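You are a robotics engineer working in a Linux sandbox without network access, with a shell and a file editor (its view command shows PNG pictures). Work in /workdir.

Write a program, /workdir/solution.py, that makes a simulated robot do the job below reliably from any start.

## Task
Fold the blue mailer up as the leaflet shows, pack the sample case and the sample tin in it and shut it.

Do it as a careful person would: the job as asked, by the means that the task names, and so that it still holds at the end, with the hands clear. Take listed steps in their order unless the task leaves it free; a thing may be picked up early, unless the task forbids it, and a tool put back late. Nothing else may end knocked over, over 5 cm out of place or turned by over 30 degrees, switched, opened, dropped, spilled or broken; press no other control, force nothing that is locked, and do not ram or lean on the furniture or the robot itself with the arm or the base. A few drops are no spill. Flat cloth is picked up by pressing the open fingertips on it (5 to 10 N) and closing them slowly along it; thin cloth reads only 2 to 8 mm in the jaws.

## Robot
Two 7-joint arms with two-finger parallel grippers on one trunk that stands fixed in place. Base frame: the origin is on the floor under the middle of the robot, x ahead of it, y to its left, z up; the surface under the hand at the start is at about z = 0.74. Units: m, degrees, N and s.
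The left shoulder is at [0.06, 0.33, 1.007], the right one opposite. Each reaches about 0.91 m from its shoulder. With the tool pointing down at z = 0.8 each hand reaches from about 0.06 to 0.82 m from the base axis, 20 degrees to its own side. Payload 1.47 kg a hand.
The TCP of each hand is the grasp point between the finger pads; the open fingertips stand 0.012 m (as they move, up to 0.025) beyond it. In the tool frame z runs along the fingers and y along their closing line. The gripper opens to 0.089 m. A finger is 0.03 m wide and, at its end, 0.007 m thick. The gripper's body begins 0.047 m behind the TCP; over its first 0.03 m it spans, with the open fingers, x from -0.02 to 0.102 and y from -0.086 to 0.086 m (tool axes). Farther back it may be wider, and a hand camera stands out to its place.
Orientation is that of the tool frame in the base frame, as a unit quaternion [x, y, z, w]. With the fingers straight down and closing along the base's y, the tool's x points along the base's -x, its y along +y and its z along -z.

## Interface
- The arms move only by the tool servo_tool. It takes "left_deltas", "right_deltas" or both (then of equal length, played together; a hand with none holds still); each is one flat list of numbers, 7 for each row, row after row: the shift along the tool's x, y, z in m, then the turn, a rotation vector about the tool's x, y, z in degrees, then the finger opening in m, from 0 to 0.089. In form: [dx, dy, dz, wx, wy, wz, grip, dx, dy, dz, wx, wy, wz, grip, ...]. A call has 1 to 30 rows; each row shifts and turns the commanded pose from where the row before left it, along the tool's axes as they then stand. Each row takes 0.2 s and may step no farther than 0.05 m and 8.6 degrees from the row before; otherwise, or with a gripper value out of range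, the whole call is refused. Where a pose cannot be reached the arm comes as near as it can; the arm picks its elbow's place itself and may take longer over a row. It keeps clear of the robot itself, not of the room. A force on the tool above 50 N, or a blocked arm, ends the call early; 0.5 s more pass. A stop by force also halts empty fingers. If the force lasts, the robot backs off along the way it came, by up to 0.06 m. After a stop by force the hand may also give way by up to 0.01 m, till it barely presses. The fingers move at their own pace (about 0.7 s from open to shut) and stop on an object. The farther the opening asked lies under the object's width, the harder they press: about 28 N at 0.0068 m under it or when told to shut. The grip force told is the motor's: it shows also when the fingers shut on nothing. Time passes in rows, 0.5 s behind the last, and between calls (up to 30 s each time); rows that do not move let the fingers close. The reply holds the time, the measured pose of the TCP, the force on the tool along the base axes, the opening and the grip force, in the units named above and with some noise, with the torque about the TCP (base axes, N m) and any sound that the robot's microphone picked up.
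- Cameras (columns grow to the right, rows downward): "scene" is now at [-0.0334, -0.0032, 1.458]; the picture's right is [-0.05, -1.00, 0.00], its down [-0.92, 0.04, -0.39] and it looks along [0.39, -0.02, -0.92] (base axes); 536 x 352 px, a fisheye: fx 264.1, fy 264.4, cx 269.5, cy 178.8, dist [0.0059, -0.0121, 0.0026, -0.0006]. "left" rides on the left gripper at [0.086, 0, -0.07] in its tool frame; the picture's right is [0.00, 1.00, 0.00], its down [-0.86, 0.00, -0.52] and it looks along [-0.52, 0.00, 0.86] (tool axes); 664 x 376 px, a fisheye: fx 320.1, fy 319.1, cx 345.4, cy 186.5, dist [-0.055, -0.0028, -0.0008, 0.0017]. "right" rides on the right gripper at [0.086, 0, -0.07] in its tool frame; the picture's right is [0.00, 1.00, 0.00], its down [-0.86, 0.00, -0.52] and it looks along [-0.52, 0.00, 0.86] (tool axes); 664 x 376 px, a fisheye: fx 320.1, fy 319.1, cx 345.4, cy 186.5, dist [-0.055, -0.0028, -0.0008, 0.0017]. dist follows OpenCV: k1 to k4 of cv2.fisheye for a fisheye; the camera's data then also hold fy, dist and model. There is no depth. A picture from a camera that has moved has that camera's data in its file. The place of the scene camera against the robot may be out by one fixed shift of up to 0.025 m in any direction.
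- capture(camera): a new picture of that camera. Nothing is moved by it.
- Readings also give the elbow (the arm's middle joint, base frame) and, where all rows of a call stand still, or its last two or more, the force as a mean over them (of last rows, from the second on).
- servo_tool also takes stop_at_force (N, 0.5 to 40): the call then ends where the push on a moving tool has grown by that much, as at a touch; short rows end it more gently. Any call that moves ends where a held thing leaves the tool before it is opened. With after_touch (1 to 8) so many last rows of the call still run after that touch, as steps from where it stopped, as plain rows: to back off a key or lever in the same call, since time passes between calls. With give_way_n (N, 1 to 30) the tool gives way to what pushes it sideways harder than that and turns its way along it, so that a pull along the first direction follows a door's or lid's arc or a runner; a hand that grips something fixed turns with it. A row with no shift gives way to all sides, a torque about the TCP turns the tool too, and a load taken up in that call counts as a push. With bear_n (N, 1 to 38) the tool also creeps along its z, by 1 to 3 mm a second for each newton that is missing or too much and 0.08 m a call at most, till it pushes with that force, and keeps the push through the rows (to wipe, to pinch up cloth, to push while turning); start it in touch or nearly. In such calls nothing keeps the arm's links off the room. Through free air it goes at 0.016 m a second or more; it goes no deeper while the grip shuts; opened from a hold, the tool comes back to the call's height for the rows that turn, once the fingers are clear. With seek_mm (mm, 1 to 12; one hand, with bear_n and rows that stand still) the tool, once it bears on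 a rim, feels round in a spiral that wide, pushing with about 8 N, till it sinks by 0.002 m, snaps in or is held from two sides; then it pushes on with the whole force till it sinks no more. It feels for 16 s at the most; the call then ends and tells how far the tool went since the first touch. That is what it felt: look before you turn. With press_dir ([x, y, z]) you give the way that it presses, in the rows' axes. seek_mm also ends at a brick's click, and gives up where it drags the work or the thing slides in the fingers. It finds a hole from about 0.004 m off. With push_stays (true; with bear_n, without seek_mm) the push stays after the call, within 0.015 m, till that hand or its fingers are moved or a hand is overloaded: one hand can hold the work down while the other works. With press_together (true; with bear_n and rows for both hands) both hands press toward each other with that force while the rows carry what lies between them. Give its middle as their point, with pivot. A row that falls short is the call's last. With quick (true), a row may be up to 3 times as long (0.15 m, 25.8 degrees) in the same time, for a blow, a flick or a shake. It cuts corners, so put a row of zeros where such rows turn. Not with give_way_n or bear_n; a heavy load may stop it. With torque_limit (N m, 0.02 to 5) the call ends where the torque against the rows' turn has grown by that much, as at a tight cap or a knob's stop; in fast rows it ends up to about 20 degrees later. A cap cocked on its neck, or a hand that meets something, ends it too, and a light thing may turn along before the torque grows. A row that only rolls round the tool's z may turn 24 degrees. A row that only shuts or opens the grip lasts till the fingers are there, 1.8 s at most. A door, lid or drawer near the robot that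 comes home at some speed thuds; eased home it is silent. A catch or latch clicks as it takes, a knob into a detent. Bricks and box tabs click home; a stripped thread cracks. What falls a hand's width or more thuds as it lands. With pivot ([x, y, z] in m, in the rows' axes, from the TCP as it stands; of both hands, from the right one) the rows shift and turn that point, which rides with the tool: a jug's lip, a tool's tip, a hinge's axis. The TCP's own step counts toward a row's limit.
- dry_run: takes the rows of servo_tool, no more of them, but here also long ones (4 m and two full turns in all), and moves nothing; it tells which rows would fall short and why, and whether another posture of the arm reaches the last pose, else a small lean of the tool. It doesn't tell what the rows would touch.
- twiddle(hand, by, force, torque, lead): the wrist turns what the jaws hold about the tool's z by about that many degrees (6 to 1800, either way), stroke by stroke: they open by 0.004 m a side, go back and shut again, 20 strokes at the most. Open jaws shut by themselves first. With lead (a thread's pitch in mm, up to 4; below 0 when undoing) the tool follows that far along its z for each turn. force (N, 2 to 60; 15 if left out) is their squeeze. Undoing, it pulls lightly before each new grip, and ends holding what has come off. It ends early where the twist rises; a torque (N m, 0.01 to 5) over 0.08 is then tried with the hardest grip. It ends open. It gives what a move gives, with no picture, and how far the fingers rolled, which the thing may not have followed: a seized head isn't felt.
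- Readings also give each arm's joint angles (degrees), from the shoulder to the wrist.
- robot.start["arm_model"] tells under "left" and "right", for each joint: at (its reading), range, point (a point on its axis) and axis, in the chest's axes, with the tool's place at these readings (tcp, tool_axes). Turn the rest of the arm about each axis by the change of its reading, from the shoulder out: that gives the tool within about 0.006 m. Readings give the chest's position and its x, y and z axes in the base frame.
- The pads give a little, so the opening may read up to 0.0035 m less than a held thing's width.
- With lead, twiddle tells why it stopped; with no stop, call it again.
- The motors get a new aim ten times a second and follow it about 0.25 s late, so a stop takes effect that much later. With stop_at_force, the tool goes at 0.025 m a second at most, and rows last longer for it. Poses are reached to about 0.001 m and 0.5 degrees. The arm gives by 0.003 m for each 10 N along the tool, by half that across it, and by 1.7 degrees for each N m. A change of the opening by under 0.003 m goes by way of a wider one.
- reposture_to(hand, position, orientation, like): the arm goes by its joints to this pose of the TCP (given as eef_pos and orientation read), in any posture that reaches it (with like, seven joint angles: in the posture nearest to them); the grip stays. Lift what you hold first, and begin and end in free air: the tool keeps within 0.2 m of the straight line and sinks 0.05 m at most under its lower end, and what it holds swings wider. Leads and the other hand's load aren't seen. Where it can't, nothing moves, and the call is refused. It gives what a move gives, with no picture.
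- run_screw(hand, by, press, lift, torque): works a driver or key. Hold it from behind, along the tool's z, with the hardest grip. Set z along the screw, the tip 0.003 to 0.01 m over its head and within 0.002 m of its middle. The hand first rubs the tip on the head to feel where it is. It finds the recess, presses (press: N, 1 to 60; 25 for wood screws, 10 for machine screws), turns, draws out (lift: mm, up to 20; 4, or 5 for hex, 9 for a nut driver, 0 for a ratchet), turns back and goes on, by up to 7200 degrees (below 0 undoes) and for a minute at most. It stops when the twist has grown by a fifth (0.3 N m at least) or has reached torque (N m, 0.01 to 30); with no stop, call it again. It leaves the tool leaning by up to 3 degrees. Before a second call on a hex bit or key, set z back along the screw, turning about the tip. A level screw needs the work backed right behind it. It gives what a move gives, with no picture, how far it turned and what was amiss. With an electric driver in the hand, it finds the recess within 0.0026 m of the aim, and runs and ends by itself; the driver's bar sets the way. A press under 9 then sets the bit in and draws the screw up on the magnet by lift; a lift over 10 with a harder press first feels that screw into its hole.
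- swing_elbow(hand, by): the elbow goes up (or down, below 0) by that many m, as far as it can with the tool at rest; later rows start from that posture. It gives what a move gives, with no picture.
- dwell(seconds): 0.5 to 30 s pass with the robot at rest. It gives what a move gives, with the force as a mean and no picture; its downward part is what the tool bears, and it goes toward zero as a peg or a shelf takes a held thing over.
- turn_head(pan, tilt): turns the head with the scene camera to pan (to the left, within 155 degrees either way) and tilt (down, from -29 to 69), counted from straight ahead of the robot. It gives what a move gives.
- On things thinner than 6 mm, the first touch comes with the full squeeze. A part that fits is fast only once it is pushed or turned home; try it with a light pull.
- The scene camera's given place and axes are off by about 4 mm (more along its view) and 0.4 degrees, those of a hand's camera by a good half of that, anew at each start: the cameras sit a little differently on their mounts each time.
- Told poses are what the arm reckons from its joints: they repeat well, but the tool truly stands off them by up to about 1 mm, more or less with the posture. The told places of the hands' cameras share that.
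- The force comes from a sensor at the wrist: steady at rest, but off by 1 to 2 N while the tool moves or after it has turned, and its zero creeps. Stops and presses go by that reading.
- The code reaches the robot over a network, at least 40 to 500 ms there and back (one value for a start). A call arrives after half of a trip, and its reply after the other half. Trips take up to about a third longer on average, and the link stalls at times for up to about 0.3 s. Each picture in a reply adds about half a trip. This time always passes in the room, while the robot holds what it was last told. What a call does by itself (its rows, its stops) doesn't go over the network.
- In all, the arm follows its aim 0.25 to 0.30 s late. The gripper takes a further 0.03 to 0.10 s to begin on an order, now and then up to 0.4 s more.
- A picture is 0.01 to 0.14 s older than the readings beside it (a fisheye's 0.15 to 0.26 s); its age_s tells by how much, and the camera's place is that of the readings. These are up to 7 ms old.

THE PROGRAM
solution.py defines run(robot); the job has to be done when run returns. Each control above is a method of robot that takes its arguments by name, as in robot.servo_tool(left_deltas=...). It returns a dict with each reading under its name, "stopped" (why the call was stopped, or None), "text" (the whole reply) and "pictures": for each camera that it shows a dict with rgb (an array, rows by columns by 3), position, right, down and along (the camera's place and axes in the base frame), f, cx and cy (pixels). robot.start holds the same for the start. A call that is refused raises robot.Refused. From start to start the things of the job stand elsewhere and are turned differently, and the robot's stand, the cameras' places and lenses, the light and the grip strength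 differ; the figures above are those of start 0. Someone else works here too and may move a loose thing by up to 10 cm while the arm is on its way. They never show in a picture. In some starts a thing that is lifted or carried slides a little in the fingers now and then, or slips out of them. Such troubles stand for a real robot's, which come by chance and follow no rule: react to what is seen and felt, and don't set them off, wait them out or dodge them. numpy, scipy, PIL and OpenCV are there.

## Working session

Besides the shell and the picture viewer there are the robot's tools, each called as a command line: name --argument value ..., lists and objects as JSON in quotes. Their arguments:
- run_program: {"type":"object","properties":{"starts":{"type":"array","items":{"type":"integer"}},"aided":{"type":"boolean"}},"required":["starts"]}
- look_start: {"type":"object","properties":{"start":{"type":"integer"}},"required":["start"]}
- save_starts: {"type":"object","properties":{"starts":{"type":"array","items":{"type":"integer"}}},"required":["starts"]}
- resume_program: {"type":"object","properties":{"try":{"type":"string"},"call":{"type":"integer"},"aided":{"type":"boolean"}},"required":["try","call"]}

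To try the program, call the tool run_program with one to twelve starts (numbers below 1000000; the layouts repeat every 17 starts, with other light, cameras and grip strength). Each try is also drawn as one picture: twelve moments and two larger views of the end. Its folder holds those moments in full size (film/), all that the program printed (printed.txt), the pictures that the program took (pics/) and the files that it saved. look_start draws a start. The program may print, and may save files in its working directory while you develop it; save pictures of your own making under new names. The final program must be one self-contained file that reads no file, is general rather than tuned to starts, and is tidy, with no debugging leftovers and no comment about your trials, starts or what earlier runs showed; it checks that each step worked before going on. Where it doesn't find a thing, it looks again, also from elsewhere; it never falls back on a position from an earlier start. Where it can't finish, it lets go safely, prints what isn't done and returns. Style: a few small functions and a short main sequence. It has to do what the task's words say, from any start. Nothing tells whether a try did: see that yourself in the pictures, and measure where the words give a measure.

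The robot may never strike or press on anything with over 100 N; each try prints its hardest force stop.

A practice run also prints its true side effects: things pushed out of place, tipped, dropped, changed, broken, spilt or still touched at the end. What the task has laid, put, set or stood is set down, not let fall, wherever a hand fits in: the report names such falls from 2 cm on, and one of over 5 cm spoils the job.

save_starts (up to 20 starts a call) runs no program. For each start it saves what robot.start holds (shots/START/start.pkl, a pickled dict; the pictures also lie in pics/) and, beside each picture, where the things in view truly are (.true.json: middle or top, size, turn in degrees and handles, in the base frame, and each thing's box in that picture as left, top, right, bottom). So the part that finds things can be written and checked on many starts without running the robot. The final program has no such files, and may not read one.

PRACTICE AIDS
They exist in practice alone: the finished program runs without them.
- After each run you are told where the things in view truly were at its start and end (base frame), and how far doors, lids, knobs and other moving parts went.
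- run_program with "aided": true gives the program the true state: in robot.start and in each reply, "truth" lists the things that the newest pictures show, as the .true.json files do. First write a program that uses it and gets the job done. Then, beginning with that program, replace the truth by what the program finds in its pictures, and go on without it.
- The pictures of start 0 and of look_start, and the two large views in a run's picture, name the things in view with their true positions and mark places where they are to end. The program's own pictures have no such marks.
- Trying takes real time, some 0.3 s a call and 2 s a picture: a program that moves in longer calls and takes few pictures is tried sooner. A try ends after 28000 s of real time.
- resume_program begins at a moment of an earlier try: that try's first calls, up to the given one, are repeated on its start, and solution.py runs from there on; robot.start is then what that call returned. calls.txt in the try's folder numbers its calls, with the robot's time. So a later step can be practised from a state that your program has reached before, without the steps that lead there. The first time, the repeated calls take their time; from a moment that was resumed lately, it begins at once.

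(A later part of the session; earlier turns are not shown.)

```bash
cd /workdir && cat p/motion.py && cat build.sh && cat lg.sh
```

```text
"""Fold the blue mailer, pack the sample case and the sample tin in it and shut it.

Lengths are in mm and angles in degrees. In the room's frame u points to the robot's right, v ahead and z up from
the table. The mailer's frame lies in the middle of its base, with v toward the lid.
"""
import re
from contextlib import contextmanager
from functools import partial

import cv2
import numpy as np
from scipy.optimize import least_squares
from scipy.spatial.transform import Rotation as Rot

HANDS = ("left", "right")
OTHER = {"left": "right", "right": "left"}
SIGN = {"left": -1, "right": 1}
U, V, UP = np.eye(3)
ROOM_AXES = np.array([[0.0, 1, 0], [-1, 0, 0], [0, 0, 1]])
ROOM_ORIGIN = np.array([0, 0, 0.74])
SHOULDER = np.array([330.0, 60, 267])
WIDE = 89


class Failed(Exception):
    """A step could not be finished."""


class Blocked(Failed):
    """A hand did not meet what it was meant to meet."""


# ---------------------------------------------------------------- geometry

def sind(a):
    return np.sin(np.radians(a))


def cosd(a):
    return np.cos(np.radians(a))


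def wrap(a, period=360):
    return (a + period / 2) % period - period / 2


def heading(v):
    return np.degrees(np.arctan2(v[1], v[0]))


def toward(a):
    return np.array([cosd(a), sind(a), 0])


def unit(v):
    return np.asarray(v, float) / np.linalg.norm(v)


def turn(axis, angle):
    return cv2.Rodrigues(unit(axis) * np.radians(angle))[0]


def lean(side, angle, camera):
    """Tool axes of a hand that leans toward `side` by `angle`, its camera toward `camera`."""
    z = -unit(side) * sind(angle) - UP * cosd(angle)
    x = unit(camera - (camera @ z) * z)
    return np.column_stack([x, np.cross(z, x), z])


def upright(camera):
    return lean(U, 0, camera)


def tip_length(opening):
    """How far the fingertips stand beyond the TCP."""
    return np.sqrt(55 ** 2 - (opening / 2 - 9) ** 2) - 30


def own(hand, tip, axes, opening):
    """Mirror a pose for the left hand: in a hand's own terms +u is always its own side."""
    flip = np.diag([SIGN[hand], 1, 1])
    return flip @ tip, flip @ axes @ np.diag([1, SIGN[hand], 1]), opening


def pad_at(point, axes, opening):
    """Pose with the tip of the lower finger's pad at `point`."""
    return point + axes[:, 1] * np.sign(axes[2, 1]) * opening / 2, axes, opening


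def touch(point, normal, axes):
    """Pose in which the shut fingers just touch a surface at `point`."""
    x, y, z = normal @ axes
    return point + normal * (15 * abs(x) + max(6.5 * abs(y), 13 * abs(y) + 10 * z)), axes, 0


def on_flap(hinge, flat, folded, radius, angle, axes, gap=0):
    """Pose with the shut fingers on the outside of a flap that has turned from `flat` toward `folded`."""
    normal = flat * sind(angle) - folded * cosd(angle)
    return touch(hinge + radius * (flat * cosd(angle) + folded * sind(angle)) + (1.5 + gap) * normal, normal, axes)


# ---------------------------------------------------------------- moving the hands

class Arms:
    """Moves the hands through poses (fingertip, tool axes, opening), given in their own terms in the work frame."""

    def __init__(self, robot):
        self.robot = robot
        self.read = dict(robot.start)
        self.clicks = 0
        self.aim = {h: (*self.measured(h), min(WIDE, max(0, self.opening(h)))) for h in HANDS}
        self.work_at((0, 0, 0))

    def work_at(self, place):
        """Put the work frame at a place (u, v, turn) in the room."""
        self.place = np.array(place, float)
        self.origin = ROOM_ORIGIN + ROOM_AXES[:, :2] @ self.place[:2] / 1000
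        self.axes = ROOM_AXES @ turn(UP, place[2])

    @contextmanager
    def frame(self, place):
        """Work in another frame for a while."""
        before = self.place
        self.work_at(place)
        try:
            yield
        finally:
            self.work_at(before)

    def call(self, name, **arguments):
        reply = getattr(self.robot, name)(**arguments)
        self.clicks += str(reply.get("heard")).count("click")
        self.read.update(reply)
        return reply

    def measured(self, hand):
        return np.array(self.read[hand + "_eef_pos"]), Rot.from_quat(self.read[hand + "_orientation"]).as_matrix()

    def opening(self, hand):
        return self.read[hand + "_opening"] * 1000

    def force(self, hand):
        return self.axes.T @ self.read[hand + "_force"] * [SIGN[hand], 1, 1]

    def to_base(self, hand, pose):
        tip, axes, opening = own(hand, *pose)
        return self.origin + self.axes @ (tip - axes[:, 2] * tip_length(opening)) / 1000, self.axes @ axes, opening

    def from_base(self, hand, tcp, axes, opening):
        tip = (tcp - self.origin) * 1000 + axes[:, 2] * tip_length(opening)
        return own(hand, self.axes.T @ tip, self.axes.T @ axes, opening)

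    def pose(self, hand):
        """The commanded pose."""
        return self.from_base(hand, *self.aim[hand])

    def tip(self, hand):
        """The measured fingertip."""
        return self.from_base(hand, *self.measured(hand), self.opening(hand))[0]

    def attitude(self, hand, tip, axes):
        """Lean (two numbers) and roll of the tool, the roll unwrapped round the middle of the wrist's range."""
        across = np.cross(-UP, axes[:, 2]) + 1e-12
        angle = np.degrees(np.arctan2(np.linalg.norm(across), -axes[2, 2]))
        u, v, yaw = self.place * [SIGN[hand], 1, SIGN[hand]]
        away = heading(turn(UP, yaw) @ tip + [u, v, 0] - SHOULDER) - yaw
        return np.array([*unit(across)[:2] * angle, away + wrap(heading(turn(across, -angle) @ axes[:, 0]) - away)])

    def plan(self, hand, way, step):
        """Cut a way into rows. A waypoint is a whole pose (a tuple) or only a new fingertip."""
        last, rows = self.pose(hand), []
        for point in way:
            pose = point if isinstance(point, tuple) else (point, *last[1:])
            a, b = (np.r_[p[0], self.attitude(hand, *p[:2]), p[2]] for p in (last, pose))
            need = np.linalg.norm((b - a)[:3]) / step, np.linalg.norm((b - a)[3:6]) / 6.8, abs(b - a)[6] / 23, 1
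            for c in np.linspace(a, b, int(np.ceil(max(need))) + 1)[1:]:
                axes = Rot.from_rotvec([c[3], c[4], 0], degrees=True).as_matrix() @ upright(toward(c[5]))
                rows.append(self.to_base(hand, (c[:3], axes, c[6])))
            last = pose
        return rows

    def deltas(self, hand, rows):
        out = []
        for (p, r, _), (q, s, opening) in zip([self.aim[hand]] + rows, rows):
            out += [*r.T @ (q - p), *Rot.from_matrix(r.T @ s).as_rotvec(degrees=True), np.clip(opening, 0, WIDE) / 1000]
        return [float(x) for x in out]

    def play(self, plans, **options):
        """Send the rows. Returns whether they ended at a touch that was asked for."""
        count = max(map(len, plans.values()))
        plans = {h: rows + rows[-1:] * (count - len(rows)) for h, rows in plans.items()}
        while any(plans.values()):
            rows = {h + "_deltas": self.deltas(h, rows[:30]) for h, rows in plans.items()}
            stopped = self.call("servo_tool", **rows, **options)["stopped"]
            astray = stopped or "out of reach" in self.read["text"]
            if stopped:
                self.wait(0.5)
            for h, rows in plans.items():
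                self.aim[h] = (*self.measured(h), rows[:30][-1][2]) if astray else rows[:30][-1]
            if stopped and "as was asked" in stopped:
                return True
            if stopped and "held thing" not in stopped:
                raise Blocked(stopped)
            for h, rows in plans.items():
                rest = rows[int(re.search(r"row (\d+)", stopped)[1]) - 1 if stopped else 30:]
                plans[h] = self.plan(h, [self.from_base(h, *rest[0])], 20) + rest[1:] if stopped else rest
        return False

    def go(self, hand, *way, step=40, **options):
        return self.play({hand: self.plan(hand, way, step)}, **options)

    def go_each(self, ways, step=40, **options):
        return self.play({h: self.plan(h, way, step) for h, way in ways.items()}, **options)

    def go_both(self, *way, step=40, **options):
        return self.go_each({h: way for h in HANDS}, step, **options)

    def wait(self, seconds):
        self.call("dwell", seconds=seconds)

    def insist(self, hand, limit=26):
        """Make up for the arm's give, so that a loaded fingertip gets as low as it was sent."""
        goal = self.pose(hand)[0][2]
        for _ in range(4):
            lag = self.tip(hand)[2] - goal
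            if lag < 1 or np.linalg.norm(self.force(hand)) > limit:
                break
            self.go(hand, self.pose(hand)[0] - lag * UP, step=4)

    def press(self, hand, newtons=24, slant=0, depth=22):
        """Lower the hand till it presses down with about this force, slanting inward by `slant`."""
        floor = self.pose(hand)[0][2] - depth
        for _ in range(12):
            excess = self.force(hand) - newtons * (UP * cosd(slant) + U * sind(slant))
            if abs(excess[2]) < 2.5 and np.linalg.norm(excess) < 5 or self.pose(hand)[0][2] < floor:
                break
            self.go(hand, self.pose(hand)[0] + np.clip(excess / [2.5, 2.5, 3.5], -5, 5), step=2.5)
        if self.force(hand)[2] < newtons / 2:
            raise Blocked("the hand found nothing to press on")

    def forward(self, hand, joints):
        model = self.read["arm_model"][hand]
        axes, origin = np.eye(3), np.array(self.read["chest position"])
        for point, axis, angle in zip(np.array(model["point"]), model["axis"], joints - model["at"]):
            joint = turn(axis, angle)
            origin, axes = origin + axes @ (point - joint @ point), axes @ joint
        return axes @ model["tcp"] + origin, axes @ np.transpose(model["tool_axes"])

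    def elbow_up(self, hand, tip, axes):
        """Go to a pose in the posture with the elbow up and the joints near the middle of their ranges."""
        tcp, axes, opening = self.to_base(hand, (tip, axes, self.aim[hand][2]))
        neutral = np.array([30.0, 20, 0, 100, 0, 50, 0])

        def miss(joints):
            p, r = self.forward(hand, joints)
            return np.r_[p - tcp, 0.3 * Rot.from_matrix(axes.T @ r).as_rotvec(),
                         1e-4 * np.radians(joints - neutral) * [3, 3, 20, 3, 10, 3, 1]]

        posture = least_squares(miss, neutral, max_nfev=40).x
        if abs(posture - self.read[hand + "_joint angles"]).max() > 10:
            self.call("reposture_to", hand=hand, position=tcp.tolist(), like=posture.tolist(),
                      orientation=Rot.from_matrix(axes).as_quat().tolist())
            self.aim[hand] = (*self.measured(hand), opening)
#!/bin/bash
# build.sh [final | RUNDIR STEP [extra python]]
cd /workdir
cat p/motion.py p/see.py p/fold.py p/job.py > solution.py
[ "$1" = final ] && exit 0
cat p/dev.py >> solution.py
if [ -n "$2" ]; then l=$(grep "^($2," runs/$1/state.txt); echo "resume($l)" >> solution.py; echo "resume $1 at call $(echo $l | cut -d, -f2)"; fi
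[ -n "$3" ] && echo "$3" >> solution.py
exit 0
#!/bin/bash
# print logs of the newest run
cd /workdir/runs; n=${1:-$(ls | tail -1 | cut -c1-3)}
for d in ${n}_*; do echo "== $d"; cat $d/log.txt | cut -c1-200; done
```

```bash
cd /workdir && cat p/fold.py
```

```text
# ---------------------------------------------------------------- folding

LOOK = (np.array([260.0, -20, 220]), turn(V, 10) @ lean(-V, 28, V), 0)
SECOND_LOOK = (np.array([140.0, -40, 250]), lean(-V, 10, U), 0)


def middle_of(place):
    return place[:2] + 40 * toward(place[2] + 90)[:2]


def stand_back(arms, pose=LOOK):
    """Take both hands up and out to where they see the mailer, with the arms in an easy posture."""
    tip, axes, opening = pose
    u, v = middle_of(arms.place)
    tip = np.array([tip[0], np.clip(v + tip[1], 420, 700), tip[2]])
    with arms.frame((np.clip(u, -60, 60), 0, 0)):
        arms.go_each({h: [np.maximum(arms.pose(h)[0], [-np.inf, 0, 180]), (tip, axes, opening)] for h in HANDS})
        for hand in HANDS:
            arms.elbow_up(hand, tip, axes)


def pin_base(arms, hand, u, v, tilt, opening):
    """Hold the mailer down on the table by its base."""
    z = 6 + 15 * sind(tilt)
    arms.go(hand, ([u, v, 180], lean(-V, tilt, -V), opening), [u, v, z + 15], step=30)
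    arms.go(hand, [u, v, z], step=8)
    arms.press(hand)


def pin_side(arms, hand, u, tilt):
    """Hold the mailer down by the top of a finished side wall."""
    arms.go(hand, ([u + 30, 0, 130], lean(U, tilt, U), 0), [u, 0, 78], step=30)
    arms.go(hand, [u, 0, 67], step=5)
    arms.press(hand, 20, tilt / 2)


def lift_wings(arms):
    """Lift the lid's wings off the table by their edges, so that a finger fits under them."""
    def edge(r, z):
        return pad_at([82.2 + r, 180, z], lean(U, 5, V), 60)
    arms.go_both(edge(60, 60), edge(60, 8))
    arms.go_both(edge(60, -2), edge(48, -2), step=3)
    arms.go_both(*[edge(53 * cosd(a) - 5, 53 * sind(a) - 1) for a in range(3, 43, 3)])
    arms.go_both(edge(63, 35), edge(63, 75), step=12)


def raise_back_wall(arms):
    def fork(a):
        axes = lean(U, 45 + a / 8, V)
        axes = turn(axes[:, 2], -0.75 * a) @ axes
        opening = WIDE - a / 4
        return [89, 54, 1.5] + turn(U, a) @ [0, 126, 3.5] - axes[:, 1] * opening / 2, axes, opening
    scoop = lean(U, 45, V)
    arms.go("right", pad_at([143, 180, 40], scoop, WIDE), pad_at([143, 180, 5], scoop, WIDE), step=20)
    arms.go("right", fork(0), step=5)
    arms.go("right", *[fork(a) for a in range(5, 106, 5)])
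    arms.wait(3)
    arms.go("right", *[fork(a) for a in range(95, 64, -10)], fork(65)[0] + [70, 0, 10])


def crease_back_wall(arms, over):
    def stick(a, gap=0):
        u, radius, side, tilt = (np.interp(a, [105, 138, 155], x) for x in ([76, 30, 30], [46, 42, 40], [25, 50, 50], [60, 32, 32]))
        return on_flap([u, 54, 1.5], V, UP, radius, a, lean(toward(side), tilt, V), gap)
    tip, axes, _ = stick(64, 8)
    arms.go("right", (tip + 115 * U, axes, 0), tip)
    arms.go("right", *[stick(a) for a in np.linspace(70, over, 19)])
    arms.insist("right")
    arms.wait(10)
    arms.go("right", *[stick(a, 3) for a in range(140, 74, -8)], tip + 115 * U)


def crease_front_wall(arms, over):
    axes = lean(-V, 27, U)
    def stick(a, gap=0):
        return on_flap([55, -54, 1.5], -V, UP, np.interp(a, [70, 115, 155], [47, 54, 48]), a, axes, gap)
    def edge(a, gap=-4):
        return [55, -54, 1.5] + 62 * (UP * sind(a) - V * cosd(a)) + axes @ [0, 13 + gap, 24 - a / 8], axes, 0
    arms.go("right", ([170, -60, 130], axes, 0), edge(0, 15)[0] + 110 * UP, edge(0, 15), step=30)
    arms.go("right", *[edge(a) for a in range(0, 61, 4)], step=5)
    arms.go("right", *[stick(a) for a in np.linspace(70, over, 18)])
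    arms.insist("right")
    arms.wait(8)
    arms.go("right", *[stick(a) for a in range(140, 74, -10)], [70, -95, 110], [170, -60, 150])


def fold_flap_in(arms, hand, hinge, start, over):
    """Fold a flap with an upright hinge inward: one finger sweeps it round while the other backs its panel."""
    inward, axes = -np.sign(hinge[1]) * V, lean(U, 68, -U)
    def clip(a, radius=32):
        opening = 3.5 + radius * sind(a) if a > 90 else np.interp(a, [0, 90], [0, 3.5 + radius])
        pad = hinge + (radius * cosd(a) + 7 * sind(min(a, 90))) * U + (radius * sind(a) + np.interp(a, [0, 90], [-13, 2])) * inward
        return pad - inward * opening / 2, axes, opening
    tip = hinge + 25 * U - start * inward
    arms.go(hand, (tip + [80, 0, 60], axes, 0), tip + 60 * U, tip)
    for part in np.split(np.linspace(-20, over, 21), 3):
        arms.go(hand, *[clip(a) for a in part], step=7)
    arms.wait(5)
    arms.go(hand, *[clip(a) for a in range(150, 79, -10)], clip(80)[0] + [60, 0, 20], step=15)


def lift_side(arms, hand):
    def edge(u, z, tilt=4, opening=70):
        return pad_at([u, 0, z], lean(U, tilt, V), opening)
    def scoop(a):
        return edge(93.2 + 110 * cosd(a), 110 * sind(a), 45, WIDE)
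    arms.go(hand, edge(250, 70), edge(236, 8))
    arms.go(hand, edge(236, -2.5), edge(217, -2.5), step=3)
    arms.go(hand, *[edge(153 + 64 * cosd(a), 64 * sind(a) - 2) for a in range(3, 55, 3)])
    arms.go(hand, edge(240, 50), edge(245, 30, 45, WIDE), edge(235, 5, 45, WIDE), step=15)
    arms.go(hand, edge(205, 5, 45, WIDE), step=5)
    arms.go(hand, *[scoop(a) for a in range(5, 96, 5)])
    arms.wait(3)
    arms.go(hand, *[scoop(a) for a in range(85, 44, -10)], edge(230, 110, 45, WIDE))


def roll_side(arms, hand):
    def outer(u, z, tilt, opening):
        axes = turn(U, 20 * (1 - tilt / 70)) @ lean(U, tilt, V)
        return np.array([u, 0, z]) - axes[:, 1] * opening / 2, axes, opening
    arms.go(hand, outer(235, 120, 55, 0), outer(230, 75, 55, 0))
    arms.go(hand, outer(165, 70, 55, 0), step=12)
    arms.go(hand, *[outer(*w) for w in ((135, 80, 55, 0), (115, 65, 50, 30), (105, 52, 45, 50), (101, 50, 35, 50), (95, 50, 0, 50), (95, 35, 0, 48), (95, 26, 0, 40))], step=6)
    arms.go(hand, *[outer(95, 26, 0, g) for g in (34, 28, 22, 16, 12, 8)])
    arms.wait(3)
    arms.go(hand, outer(105, 26, 0, 30), outer(105, 90, 0, 30), step=20)


def seat_tabs(arms, hand, v):
    """Press on the top of a rolled wall, so that its tabs snap into the slots."""
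    arms.go(hand, ([88, v, 92], lean(-V, 20, V), 0), step=20)
    arms.go(hand, [88, v, 74], step=5)
    arms.press(hand, 28)
    arms.wait(3)
    arms.go(hand, [88, v, 100])


LID_HINGE = np.array([0, 54, 64.6])


def crease_tuck(arms, hand):
    def grip(back, ahead, opening=6, depth=5):
        axes = lean(-V, ahead, -U)
        return LID_HINGE + 104.6 * (UP * cosd(back) + V * sind(back)) - depth * axes[:, 2], axes, opening
    arms.go(hand, ([170, 60, 270], upright(-U), WIDE), grip(8, 0, WIDE, 85), grip(8, 0, WIDE))
    arms.go(hand, grip(8, 0))
    arms.go(hand, *[grip(8 + 62 * part, 48 * part) for part in np.linspace(0, 1, 20)])
    arms.wait(3)
    arms.go(hand, *[grip(70 - 30 * part, 48 - 28 * part) for part in np.linspace(0, 1, 8)])
    arms.go(hand, grip(40, 20, 40), grip(40, 20, 40, 80))


def lower_lid(arms, hand):
    """Push the lid forward till its wings are inside and it stays half shut."""
    def behind(a, gap=0):
        return on_flap(LID_HINGE, UP, -V, 78, a, lean(U, 20, U), gap)
    arms.go(hand, ([200, 120, 230], lean(U, 20, U), 0), [170, 160, 150], [50, 160, 135])
    arms.go(hand, behind(8), *[behind(a) for a in range(12, 69, 4)], step=8)
    arms.wait(4)
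    arms.go(hand, behind(50), behind(30), behind(30, 40), step=12)


def tuck_lid_in(arms, hand, lid, tuck):
    """Clasp the lid and its flap, steer the flap in behind the front wall, and press the lid home."""
    def clasp(lid, tuck, opening, gap=0):
        point = LID_HINGE + turn(U, lid) @ ([0, 0, 104.6] + turn(U, tuck) @ [0, 1.5 + gap, 32])
        return pad_at(point, lean(-V, 10, U), opening)
    def push(lid, tilt, gap=0):
        axes = lean(V, tilt, U)
        return LID_HINGE + turn(U, lid) @ [0, 3 + gap, 48] + 40 * axes[:, 1], axes, 80
    arms.go(hand, clasp(lid, tuck, 55, 60), clasp(lid, tuck, 55, 8))
    way = (44, 80, 50), (50, 101, 49), (54, 115, 47), (62, 116, 54), (69, 114, 63)
    arms.go(hand, *[clasp(*w) for w in way], push(70, -7), push(73, 5), push(83, 12), push(95, 12), step=3)
    arms.wait(15)
    arms.go(hand, push(92, 12, 20), step=3)


# ---------------------------------------------------------------- carrying the blank

# Pairs of places on the blank's outline for the two hands: u, v and the way out.
GRIPS = [((154.5, 60.5, 37), (-154.5, -60.5, -143)), ((154.5, -60.5, -37), (-154.5, 60.5, 143)),
         ((94, 222, 45), (-154.5, -60.5, -135)), ((-94, 222, 135), (154.5, -60.5, -45)),
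         ((35, 284.5, 90), (35, -123.5, -90)), ((150.5, 179, 0), (-150.5, 179, 180))]
END_GRIP = ((239, 0, 0), (-239, 0, 180))


def grip_suits(grip, place, eyes, skew):
    """Whether both fingers are on the table, in reach and about side by side."""
    left, right = sorted(tuple(place[:2] + turn(UP, place[2])[:2, :2] @ end[:2]) for end in grip)
    return abs(heading(np.subtract(right, left))) < skew and all(
        v > eyes.table_edge + 20 and np.hypot(sign * u - SHOULDER[0], v - SHOULDER[1]) < 700
        for sign, (u, v) in ((-1, left), (1, right)))


def plan_slide(start, goal, eyes):
    """The grip and the place that bring the blank's turn nearest to the goal's in one go."""
    for skew in (32, 50):
        for part in np.linspace(1, 0.05, 39):
            end = np.array([*goal[:2], start[2] + part * wrap(goal[2] - start[2])])
            if part < 1:
                end[:2] = [0, min(eyes.table_edge + 175, eyes.leaflet - 265)] - 52 * toward(end[2] + 90)[:2]
            for grip in GRIPS:
                if all(grip_suits(grip, place, eyes, skew) for place in np.linspace(start, end, 7)):
                    return grip, end
    raise Failed("the blank lies where the hands can't take it")


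def slide(arms, eyes, grip, goal):
    """Take the blank between the shut fingers of both hands and slide it over the table."""
    start = arms.place
    change = np.r_[goal[:2] - start[:2], wrap(goal[2] - start[2])]
    ends = dict(zip(HANDS, sorted(grip, key=lambda end: toward(-start[2])[:2] @ end[:2])))

    def pose(hand, part, gap, z):
        u, v, outward = ends[hand]
        camera = np.sign(toward(start[2] + change[2] / 2) @ [-0.4 * SIGN[hand], 1, 0]) * toward(part * change[2])
        tip = turn(UP, part * change[2]) @ ([u, v, z] + gap * toward(outward))
        return own(hand, tip + turn(UP, -start[2]) @ [*part * change[:2], 0], upright(camera), 0)

    def move(*way, step=40):
        arms.go_each({h: [pose(h, *w) for w in way] for h in HANDS}, step)

    move((0, 16, 100), (0, 16, 10))
    eyes.confirm()
    move((0, 16, -1.5), (0, -3, -1.5), step=4)
    move(*[(part, -3, -1.5) for part in np.linspace(0, 1, 25)])
    move((1, 6, -1.5), (1, 6, 8), step=5)


# ---------------------------------------------------------------- handling the samples

def item_grip(hand, name, place):
    """Tool axes and jaw width for an item. Far out the hand leans, and may take the case by its ends."""
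    away = place[:2] * [SIGN[hand], 1] - SHOULDER[:2]
    tilt, along = np.clip((np.linalg.norm(away) - 660) / 3, 0, 45), 90 + SIGN[hand] * (place[2] - 90)
    camera = heading(away) + (wrap(along - heading(away), 90 if tilt else 180) if name == "case" else 0)
    width = 52 if name == "tin" else 45 if abs(wrap(camera - along, 180)) < 45 else 70
    return lean(-toward(camera), tilt, toward(camera)), width


def pick_up(arms, eyes, name, place):
    """Grasp an item, looking again from just above it. Returns the hand and the width that it holds."""
    hand = HANDS[int(place[0] > 0)]
    for over in (130, 45, 45):
        axes, width = item_grip(hand, name, place)
        tip = np.array([SIGN[hand] * place[0], place[1], 4 + 13 * abs(axes[2, 0])])
        arms.go(hand, (tip + over * UP, axes, min(width + 28, WIDE)), tip + 32 * UP)
        seen = eyes.spot(name, eyes.capture(hand), place, 1, 320)
        if seen is None:
            raise Blocked(f"the sample {name} has moved")
        moved, place = np.linalg.norm((seen - place)[:2]), seen
        if moved < 6:
            break
    tip[:2] = SIGN[hand] * place[0], place[1]
    arms.go(hand, tip + 20 * UP, tip, step=5, stop_at_force=10)
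    if arms.tip(hand)[2] > tip[2] + 6:
        raise Blocked(f"a finger came down on the sample {name}")
    arms.go(hand, *[(tip, axes, width - 10)] * 6)
    if abs(arms.opening(hand) - width + 1) > 4:
        open_jaws(arms, hand, WIDE)
        raise Blocked(f"the sample {name} is not square in the jaws")
    return hand, width


def open_jaws(arms, hand, opening):
    arms.go(hand, *[(*arms.pose(hand)[:2], opening)] * 4)


def set_down(arms, hand, width):
    """Lower the held item till it stands, and let go. Keeps it, and returns False, if it stands on something high."""
    if arms.opening(hand) < width - 6:
        raise Blocked("the sample slipped out of the fingers")
    u, v, _ = arms.pose(hand)[0]
    if not arms.go(hand, [u, v, min(20, arms.pose(hand)[0][2])], step=5, stop_at_force=6):
        arms.go(hand, [u, v, -2], step=2, stop_at_force=4)
    if arms.tip(hand)[2] > 21:
        return False
    open_jaws(arms, hand, width + 7)
    arms.go(hand, arms.pose(hand)[0] + 90 * UP, step=15)
    return True
```

```bash
cd /workdir && cat p/job.py && cat p/dev.py
```

```text
# ---------------------------------------------------------------- the steps
# Each step makes one attempt, looks, and returns whether it worked. Later attempts bend a crease further.

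ROOM = (0, 0, 0)
PACKING = {"case": (31, 4, -90), "tin": (-36, 2, -135)}


def find_mailer(arms, eyes, attempt):
    with arms.frame(ROOM):
        arms.go_both([420, 440, 300])
        for hand in HANDS:
            arms.elbow_up(hand, [420, 400, 230], upright(V))
    eyes.survey()
    eyes.look()
    return True


def put_aside(arms, eyes, hand, width):
    with arms.frame(ROOM):
        tip = arms.pose(hand)[0] + 16 * UP
        arms.go(hand, tip, [480, np.clip(tip[1], eyes.table_edge + 120, 620), tip[2]], step=12)
        if not set_down(arms, hand, width):
            raise Failed("there is no room to put the sample down")


def clear_away(arms, eyes, attempt, name):
    """Move a sample out to the side, if it lies where the hands need room."""
    def clear(place):
        return abs(place[0]) > 430 and place[1] < 660
    place = eyes.find(name)
    if clear(place):
        return True
    with arms.frame(ROOM):
        put_aside(arms, eyes, *pick_up(arms, eyes, name, place))
    return clear(eyes.find(name))


def lay_at_edge(arms, eyes, attempt):
    """Slide the blank square, its lid away and its front wall jutting out over the table's edge."""
    goal = np.array([0, eyes.table_edge + 85, 0])
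    for _ in range(8):
        if np.all(abs(np.r_[arms.place[:2] - goal[:2], wrap(arms.place[2])]) < [30, 7, 3]):
            return True
        grip, place = plan_slide(arms.place, goal, eyes)
        slide(arms, eyes, grip, place)
        arms.work_at(place)
        eyes.look()
    return False


def loosen_wings(arms, eyes, attempt):
    lift_wings(arms)
    eyes.look({"left wing": 15, "right wing": 15})
    return eyes.angles["right wing"] > 9


def fold_back_wall(arms, eyes, attempt):
    pin_base(arms, "left", 0, -28, 18, 50)
    eyes.confirm()
    if eyes.angles["back"] < 65:
        raise_back_wall(arms)
    crease_back_wall(arms, 157 + 2 * attempt)
    eyes.look({"back": 90, "lid": -35, "left back ear": -33, "right back ear": -33})
    return eyes.angles["back"] > 85


def fold_front_wall(arms, eyes, attempt):
    pin_base(arms, "left", 45, 27, 8, 50)
    eyes.confirm()
    crease_front_wall(arms, 153 + 3 * attempt)
    eyes.look({"front": 92, "left front ear": -33, "right front ear": -33})
    return eyes.angles["front"] > 85


def slide_from_edge(arms, eyes, attempt):
    goal = np.array([0, max(min(530, eyes.leaflet - 230), eyes.table_edge + 85), 0])
    if goal[1] > arms.place[1] + 15:
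        slide(arms, eyes, END_GRIP, goal)
        arms.work_at(goal)
        eyes.look()
    return goal[1] < arms.place[1] + 15


def fold_ear(arms, eyes, attempt, hand, wall):
    pin_base(arms, OTHER[hand], 55, 0, 0, 20)
    eyes.confirm()
    fold_flap_in(arms, hand, np.array([90, 54 if wall == "back" else -54, 24]), 50, 159 + 4 * attempt)
    eyes.look({f"{hand} {wall} ear": 90})
    return eyes.angles[f"{hand} {wall} ear"] > 75


def raise_side(arms, eyes, attempt, hand):
    pin_base(arms, OTHER[hand], 55, 0, 0, 20)
    eyes.confirm()
    lift_side(arms, hand)
    eyes.look({hand + " outer": 40, hand + " inner": 20})
    return eyes.angles[hand + " outer"] > 25


def lock_side(arms, eyes, attempt, hand):
    """Roll a side wall over the ears till its two tabs click into their slots."""
    if eyes.angles[OTHER[hand] + " outer"] > 80:
        pin_side(arms, OTHER[hand], 90, 6)
    else:
        pin_base(arms, OTHER[hand], 62, 0, 0, 20)
    eyes.confirm()
    clicks = arms.clicks
    roll_side(arms, hand)
    for v in (10, -20, 30):
        if arms.clicks < clicks + 2:
            seat_tabs(arms, hand, v)
    eyes.look({f"{hand} {part}": 90 for part in ("outer", "top", "inner", "front ear", "back ear")})
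    return arms.clicks > clicks and eyes.angles[hand + " outer"] > 80


def fold_wing(arms, eyes, attempt, hand):
    pin_base(arms, OTHER[hand], 20, -18, 8, 20)
    eyes.confirm()
    fold_flap_in(arms, hand, np.array([82.2, 54, 125]), 80, 169 + 3 * attempt)
    eyes.look({hand + " wing": 95, "lid": -5})
    return eyes.angles[hand + " wing"] > 88


def fold_tuck(arms, eyes, attempt):
    crease_tuck(arms, "right")
    eyes.look({"tuck": 58, "lid": -35})
    return eyes.angles["tuck"] > 40 and eyes.angles["lid"] < -15


def pack(arms, eyes, attempt, name):
    def inside(place):
        return np.all(abs(turn(UP, -arms.place[2])[:2, :2] @ (place - arms.place)[:2]) < [70, 40])
    place = eyes.find(name)
    if inside(place):
        return True
    with arms.frame(ROOM):
        hand, width = pick_up(arms, eyes, name, place)
    (tip, axes, opening), (u, v, camera) = arms.pose(hand), PACKING[name]
    over_box = ([SIGN[hand] * u, v, 95], upright(toward(camera)), opening)
    fits = width < 60 and abs(axes[2, 0]) < sind(3)
    if fits:
        arms.go(hand, tip + 16 * UP, ([230, v, 20], *over_box[1:]), [190, v, 95], over_box, step=15)
    if not (fits and set_down(arms, hand, width)):
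        put_aside(arms, eyes, hand, width)
    eyes.look()
    return inside(eyes.find(name))


def half_shut(arms, eyes, attempt):
    pin_side(arms, "left", 100, 23)
    eyes.confirm()
    lower_lid(arms, "right")
    eyes.look({"lid": 38, "tuck": 60})
    return eyes.angles["lid"] > 28


def shut(arms, eyes, attempt):
    pin_side(arms, "left", 100, 23)
    eyes.confirm()
    tuck_lid_in(arms, "right", eyes.angles["lid"] + eyes.angles["back"] - 90, eyes.angles["tuck"])
    eyes.look({"lid": 89, "tuck": 91})
    return eyes.angles["lid"] + eyes.angles["back"] > 172


SIDES = ("right", "left")
STEPS = [("find the mailer", find_mailer),
         *[(f"move the {name} out of the way", partial(clear_away, name=name)) for name in PACKING],
         ("lay the blank square", lay_at_edge),
         ("lift the lid's wings", loosen_wings),
         ("fold up the back wall", fold_back_wall),
         ("fold up the front wall", fold_front_wall),
         ("slide the mailer back from the table's edge", slide_from_edge),
         *[(f"fold in the {h} {w} ear", partial(fold_ear, hand=h, wall=w)) for h in SIDES for w in ("front", "back")],
         *[(f"raise the {h} side wall", partial(raise_side, hand=h)) for h in HANDS],
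         *[(f"lock the {h} side wall", partial(lock_side, hand=h)) for h in SIDES],
         *[(f"fold in the {h} wing", partial(fold_wing, hand=h)) for h in HANDS],
         ("fold the tuck flap", fold_tuck),
         *[(f"pack the {name}", partial(pack, name=name)) for name in PACKING],
         ("lower the lid", half_shut),
         ("shut the lid", shut)]


def see_through(step, arms, eyes):
    why = "it did not come out right"
    for attempt in range(4):
        try:
            if step(arms, eyes, attempt):
                return
        except Blocked as trouble:
            why = trouble
            eyes.look()
    raise Failed(why)


def run(robot):
    arms = Arms(robot)
    eyes = Eyes(arms)
    for index, (what, step) in enumerate(STEPS):
        try:
            see_through(step, arms, eyes)
        except (Failed, robot.Refused) as why:
            print(f"Could not {what}: {why}. Not done: {'; '.join(what for what, _ in STEPS[index:])}.")
            stand_back(arms)
            return
    print("The mailer is folded, packed and shut.")


# ---------------------------------------------------------------- DEV
import pickle, os, sys, time, traceback
np.set_printoptions(precision=1, suppress=True, linewidth=200)
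def log(*a):
    with open('log.txt', 'a') as f: f.write(' '.join(str(x) for x in a) + '\n')
F = lambda v, p=0: ','.join('%.*f' % (p, x) for x in v)
NCALL = [0]; SEEN = {}; LOOKS = []; OVERRIDE = True
TN = {'back': 'back wall', 'front': 'front wall', 'lid': 'lid', 'tuck': 'tuck flap'}
for h in HANDS: TN.update({h + ' back ear': h + ' back ear', h + ' front ear': h + ' front ear', h + ' wing': h + ' lid wing', h + ' outer': h + ' outer wall', h + ' top': h + ' wall top', h + ' inner': h + ' inner wall'})
AB = lambda n: ''.join(w[0] for w in n.split()) if ' ' in n else n
def truth(a): return {t['name'].replace('blue mailer ', ''): t for t in a.read.get('truth', [])}
def true_place(a):
    T = truth(a); m = T['blue mailer']; A = [(0, 0)]; B = [m['centre'][:2]]
    for n, uv in {'front wall': (0, -54), 'back wall': (0, 54), 'right outer wall': (93.2, 0), 'left outer wall': (-93.2, 0), 'lid': (0, 117.1), 'tuck flap': (0, 221.7),
                  'right wall top': (156.3, 0), 'left wall top': (-156.3, 0), 'right inner wall': (163.2, 0), 'left inner wall': (-163.2, 0)}.items():
        if n in T and T[n]['pivot'][2] < 0.7445: A.append(uv); B.append(T[n]['pivot'][:2])
    A = np.array(A) @ [1, 1j] / 1000; B = np.array(B) @ [1, 1j]
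    t = np.angle(np.sum((B - B.mean()) * np.conj(A - A.mean())) + 0.003 * np.exp(1j * np.radians(m['yaw'])))
    o = B.mean() - A.mean() * np.exp(1j * t)
    return np.array([-o.imag * 1000, o.real * 1000, wrap(np.degrees(t) + 90)])
def off(a, p=None):
    d = true_place(a) - (a.place if p is None else p); d[2] = wrap(d[2]); return d
_call = Arms.call
def _logged(self, name, **k):
    r = _call(self, name, **k); NCALL[0] += 1
    st = [f for f in traceback.extract_stack() if f.name not in ('_logged', 'play', 'go', 'go_each', 'go_both', 'wait', '<listcomp>', 'move')]
    s = ''; T = truth(self)
    for n, t in TN.items():
        if t in T and abs(T[t]['now'] - SEEN.get(n, 0)) > 1.5: SEEN[n] = T[t]['now']; s += ' %s=%.0f' % (AB(n), SEEN[n])
    if 'blue mailer' in T and self.place[1]: s = F(off(self)) + (' tilt%d' % T['blue mailer']['tilt'] if T['blue mailer']['tilt'] else '') + s
    if st[-1].name != 'capture' or '=' in s:
        log('  %s:%d #%d t%.0f' % (st[-1].name, st[-1].lineno, NCALL[0], self.read['clock']), *['%s %s F%s g%.0f' % (h[0].upper(), F(self.tip(h)), F(self.force(h)), self.opening(h)) for h in HANDS if self.tip(h)[2] < 200], '|', s, r.get('heard') or '')
    if r.get('stopped') and 'as was asked' not in r['stopped']: log('!', NCALL[0], st[-1].name, r['stopped'][:90])
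    for l in r['text'].split('\n'):
        if l.split(':')[0] not in r and 'allow a turn' not in l and l != 'taken': log('|', NCALL[0], st[-1].name, l[:160])
    for h in HANDS:
        q = np.array(self.read[h + '_joint angles'])
        if h + '_deltas' in k and np.minimum(q - [-175, -116, -175, -3, -175, -95, -175], [175, 118, 175, 181, 175, 178, 175] - q).min() < 6: log('JOINTS', NCALL[0], st[-1].name, h, q.round())
    return r
Arms.call = _logged
_fit = Eyes.fit
def _fitted(self, views, place, expected):
    t0 = time.process_time(); bad, x = _fit(self, views, place, expected); a = self.arms; T = truth(a); tx = None
    s = ' '.join('%s=%.0f' % (AB(n), v) for n, v in zip(PANELS, x[3:]) if n in expected or abs(v - self.angles[n]) > 5)
    if 'blue mailer' in T:
        tx = np.r_[x[:3] + off(a, x[:3]), [T[TN[n]]['now'] if TN[n] in T else SEEN.get(n, 0) for n in PANELS]]
        s += ' ERR ' + F((x - tx)[:3], 1) + ' ' + ' '.join('%s%+.0f' % (AB(n), e) for n, e in zip(PANELS, (x - tx)[3:]) if abs(e) > 3.5)
    log('LOOK #%d %s bad%.3f %.0fs' % (NCALL[0], F(x[:3]), bad, time.process_time() - t0), s)
    LOOKS.append(dict(call=NCALL[0], pics=[(v.camera, dict(v.picture, rgb=cv2.imencode('.png', v.picture['rgb'])[1])) for v in views], mounts=self.mounts, place=place, angles=dict(self.angles), expected=expected, depth=(self.table_edge, self.leaflet), x=x, true=tx))
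    pickle.dump(LOOKS[-1], open('look%03d.pkl' % NCALL[0], 'wb'))
    if OVERRIDE and tx is not None and (bad >= .04 or abs(x - tx)[:3].max() > 3 or any(abs(e) > 8 for n, e in zip(PANELS, (x - tx)[3:]) if n in expected)):
        log('OVERRIDE'); return 0, tx
    return bad, x
Eyes.fit = _fitted
_match = match_item
def match_item(view, name):
    r = _match(view, name); log('  match', name, view.camera, '%.2f' % r[0], F(r[1:])); return r
def _step(i, what, step):
    def go(arms, eyes, attempt):
        log('STEP', i, what, attempt, '#%d t%.0f' % (NCALL[0], arms.read['clock']))
        if attempt == 0: open('state.txt', 'a').write(repr((i, NCALL[0], arms.place.tolist(), {k: float(v) for k, v in eyes.angles.items()}, {k: v.tolist() for k, v in eyes.mounts.items()}, float(eyes.table_edge or 0), float(eyes.leaflet or 0))) + '\n')
        if attempt > MAXTRY or i >= STOP: raise Failed('dev stop')
        try: return step(arms, eyes, attempt)
        except Exception as e: log('EXC', repr(e)[:150]); raise
    return what[:0] + str(i), go
STEPS = [_step(i, *s) for i, s in enumerate(STEPS)]
MAXTRY = 2; STOP = 99
def resume(state):
    global STEPS
    STEPS = STEPS[state[0]:]; init = Eyes.__init__; NCALL[0] = state[1]
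    def again(self, arms):
        init(self, arms); arms.work_at(state[2]); self.angles = state[3]; self.mounts = {k: np.array(v) for k, v in state[4].items()}; self.table_edge, self.leaflet = state[5:]; SEEN.update(state[3])
    Eyes.__init__ = again
```

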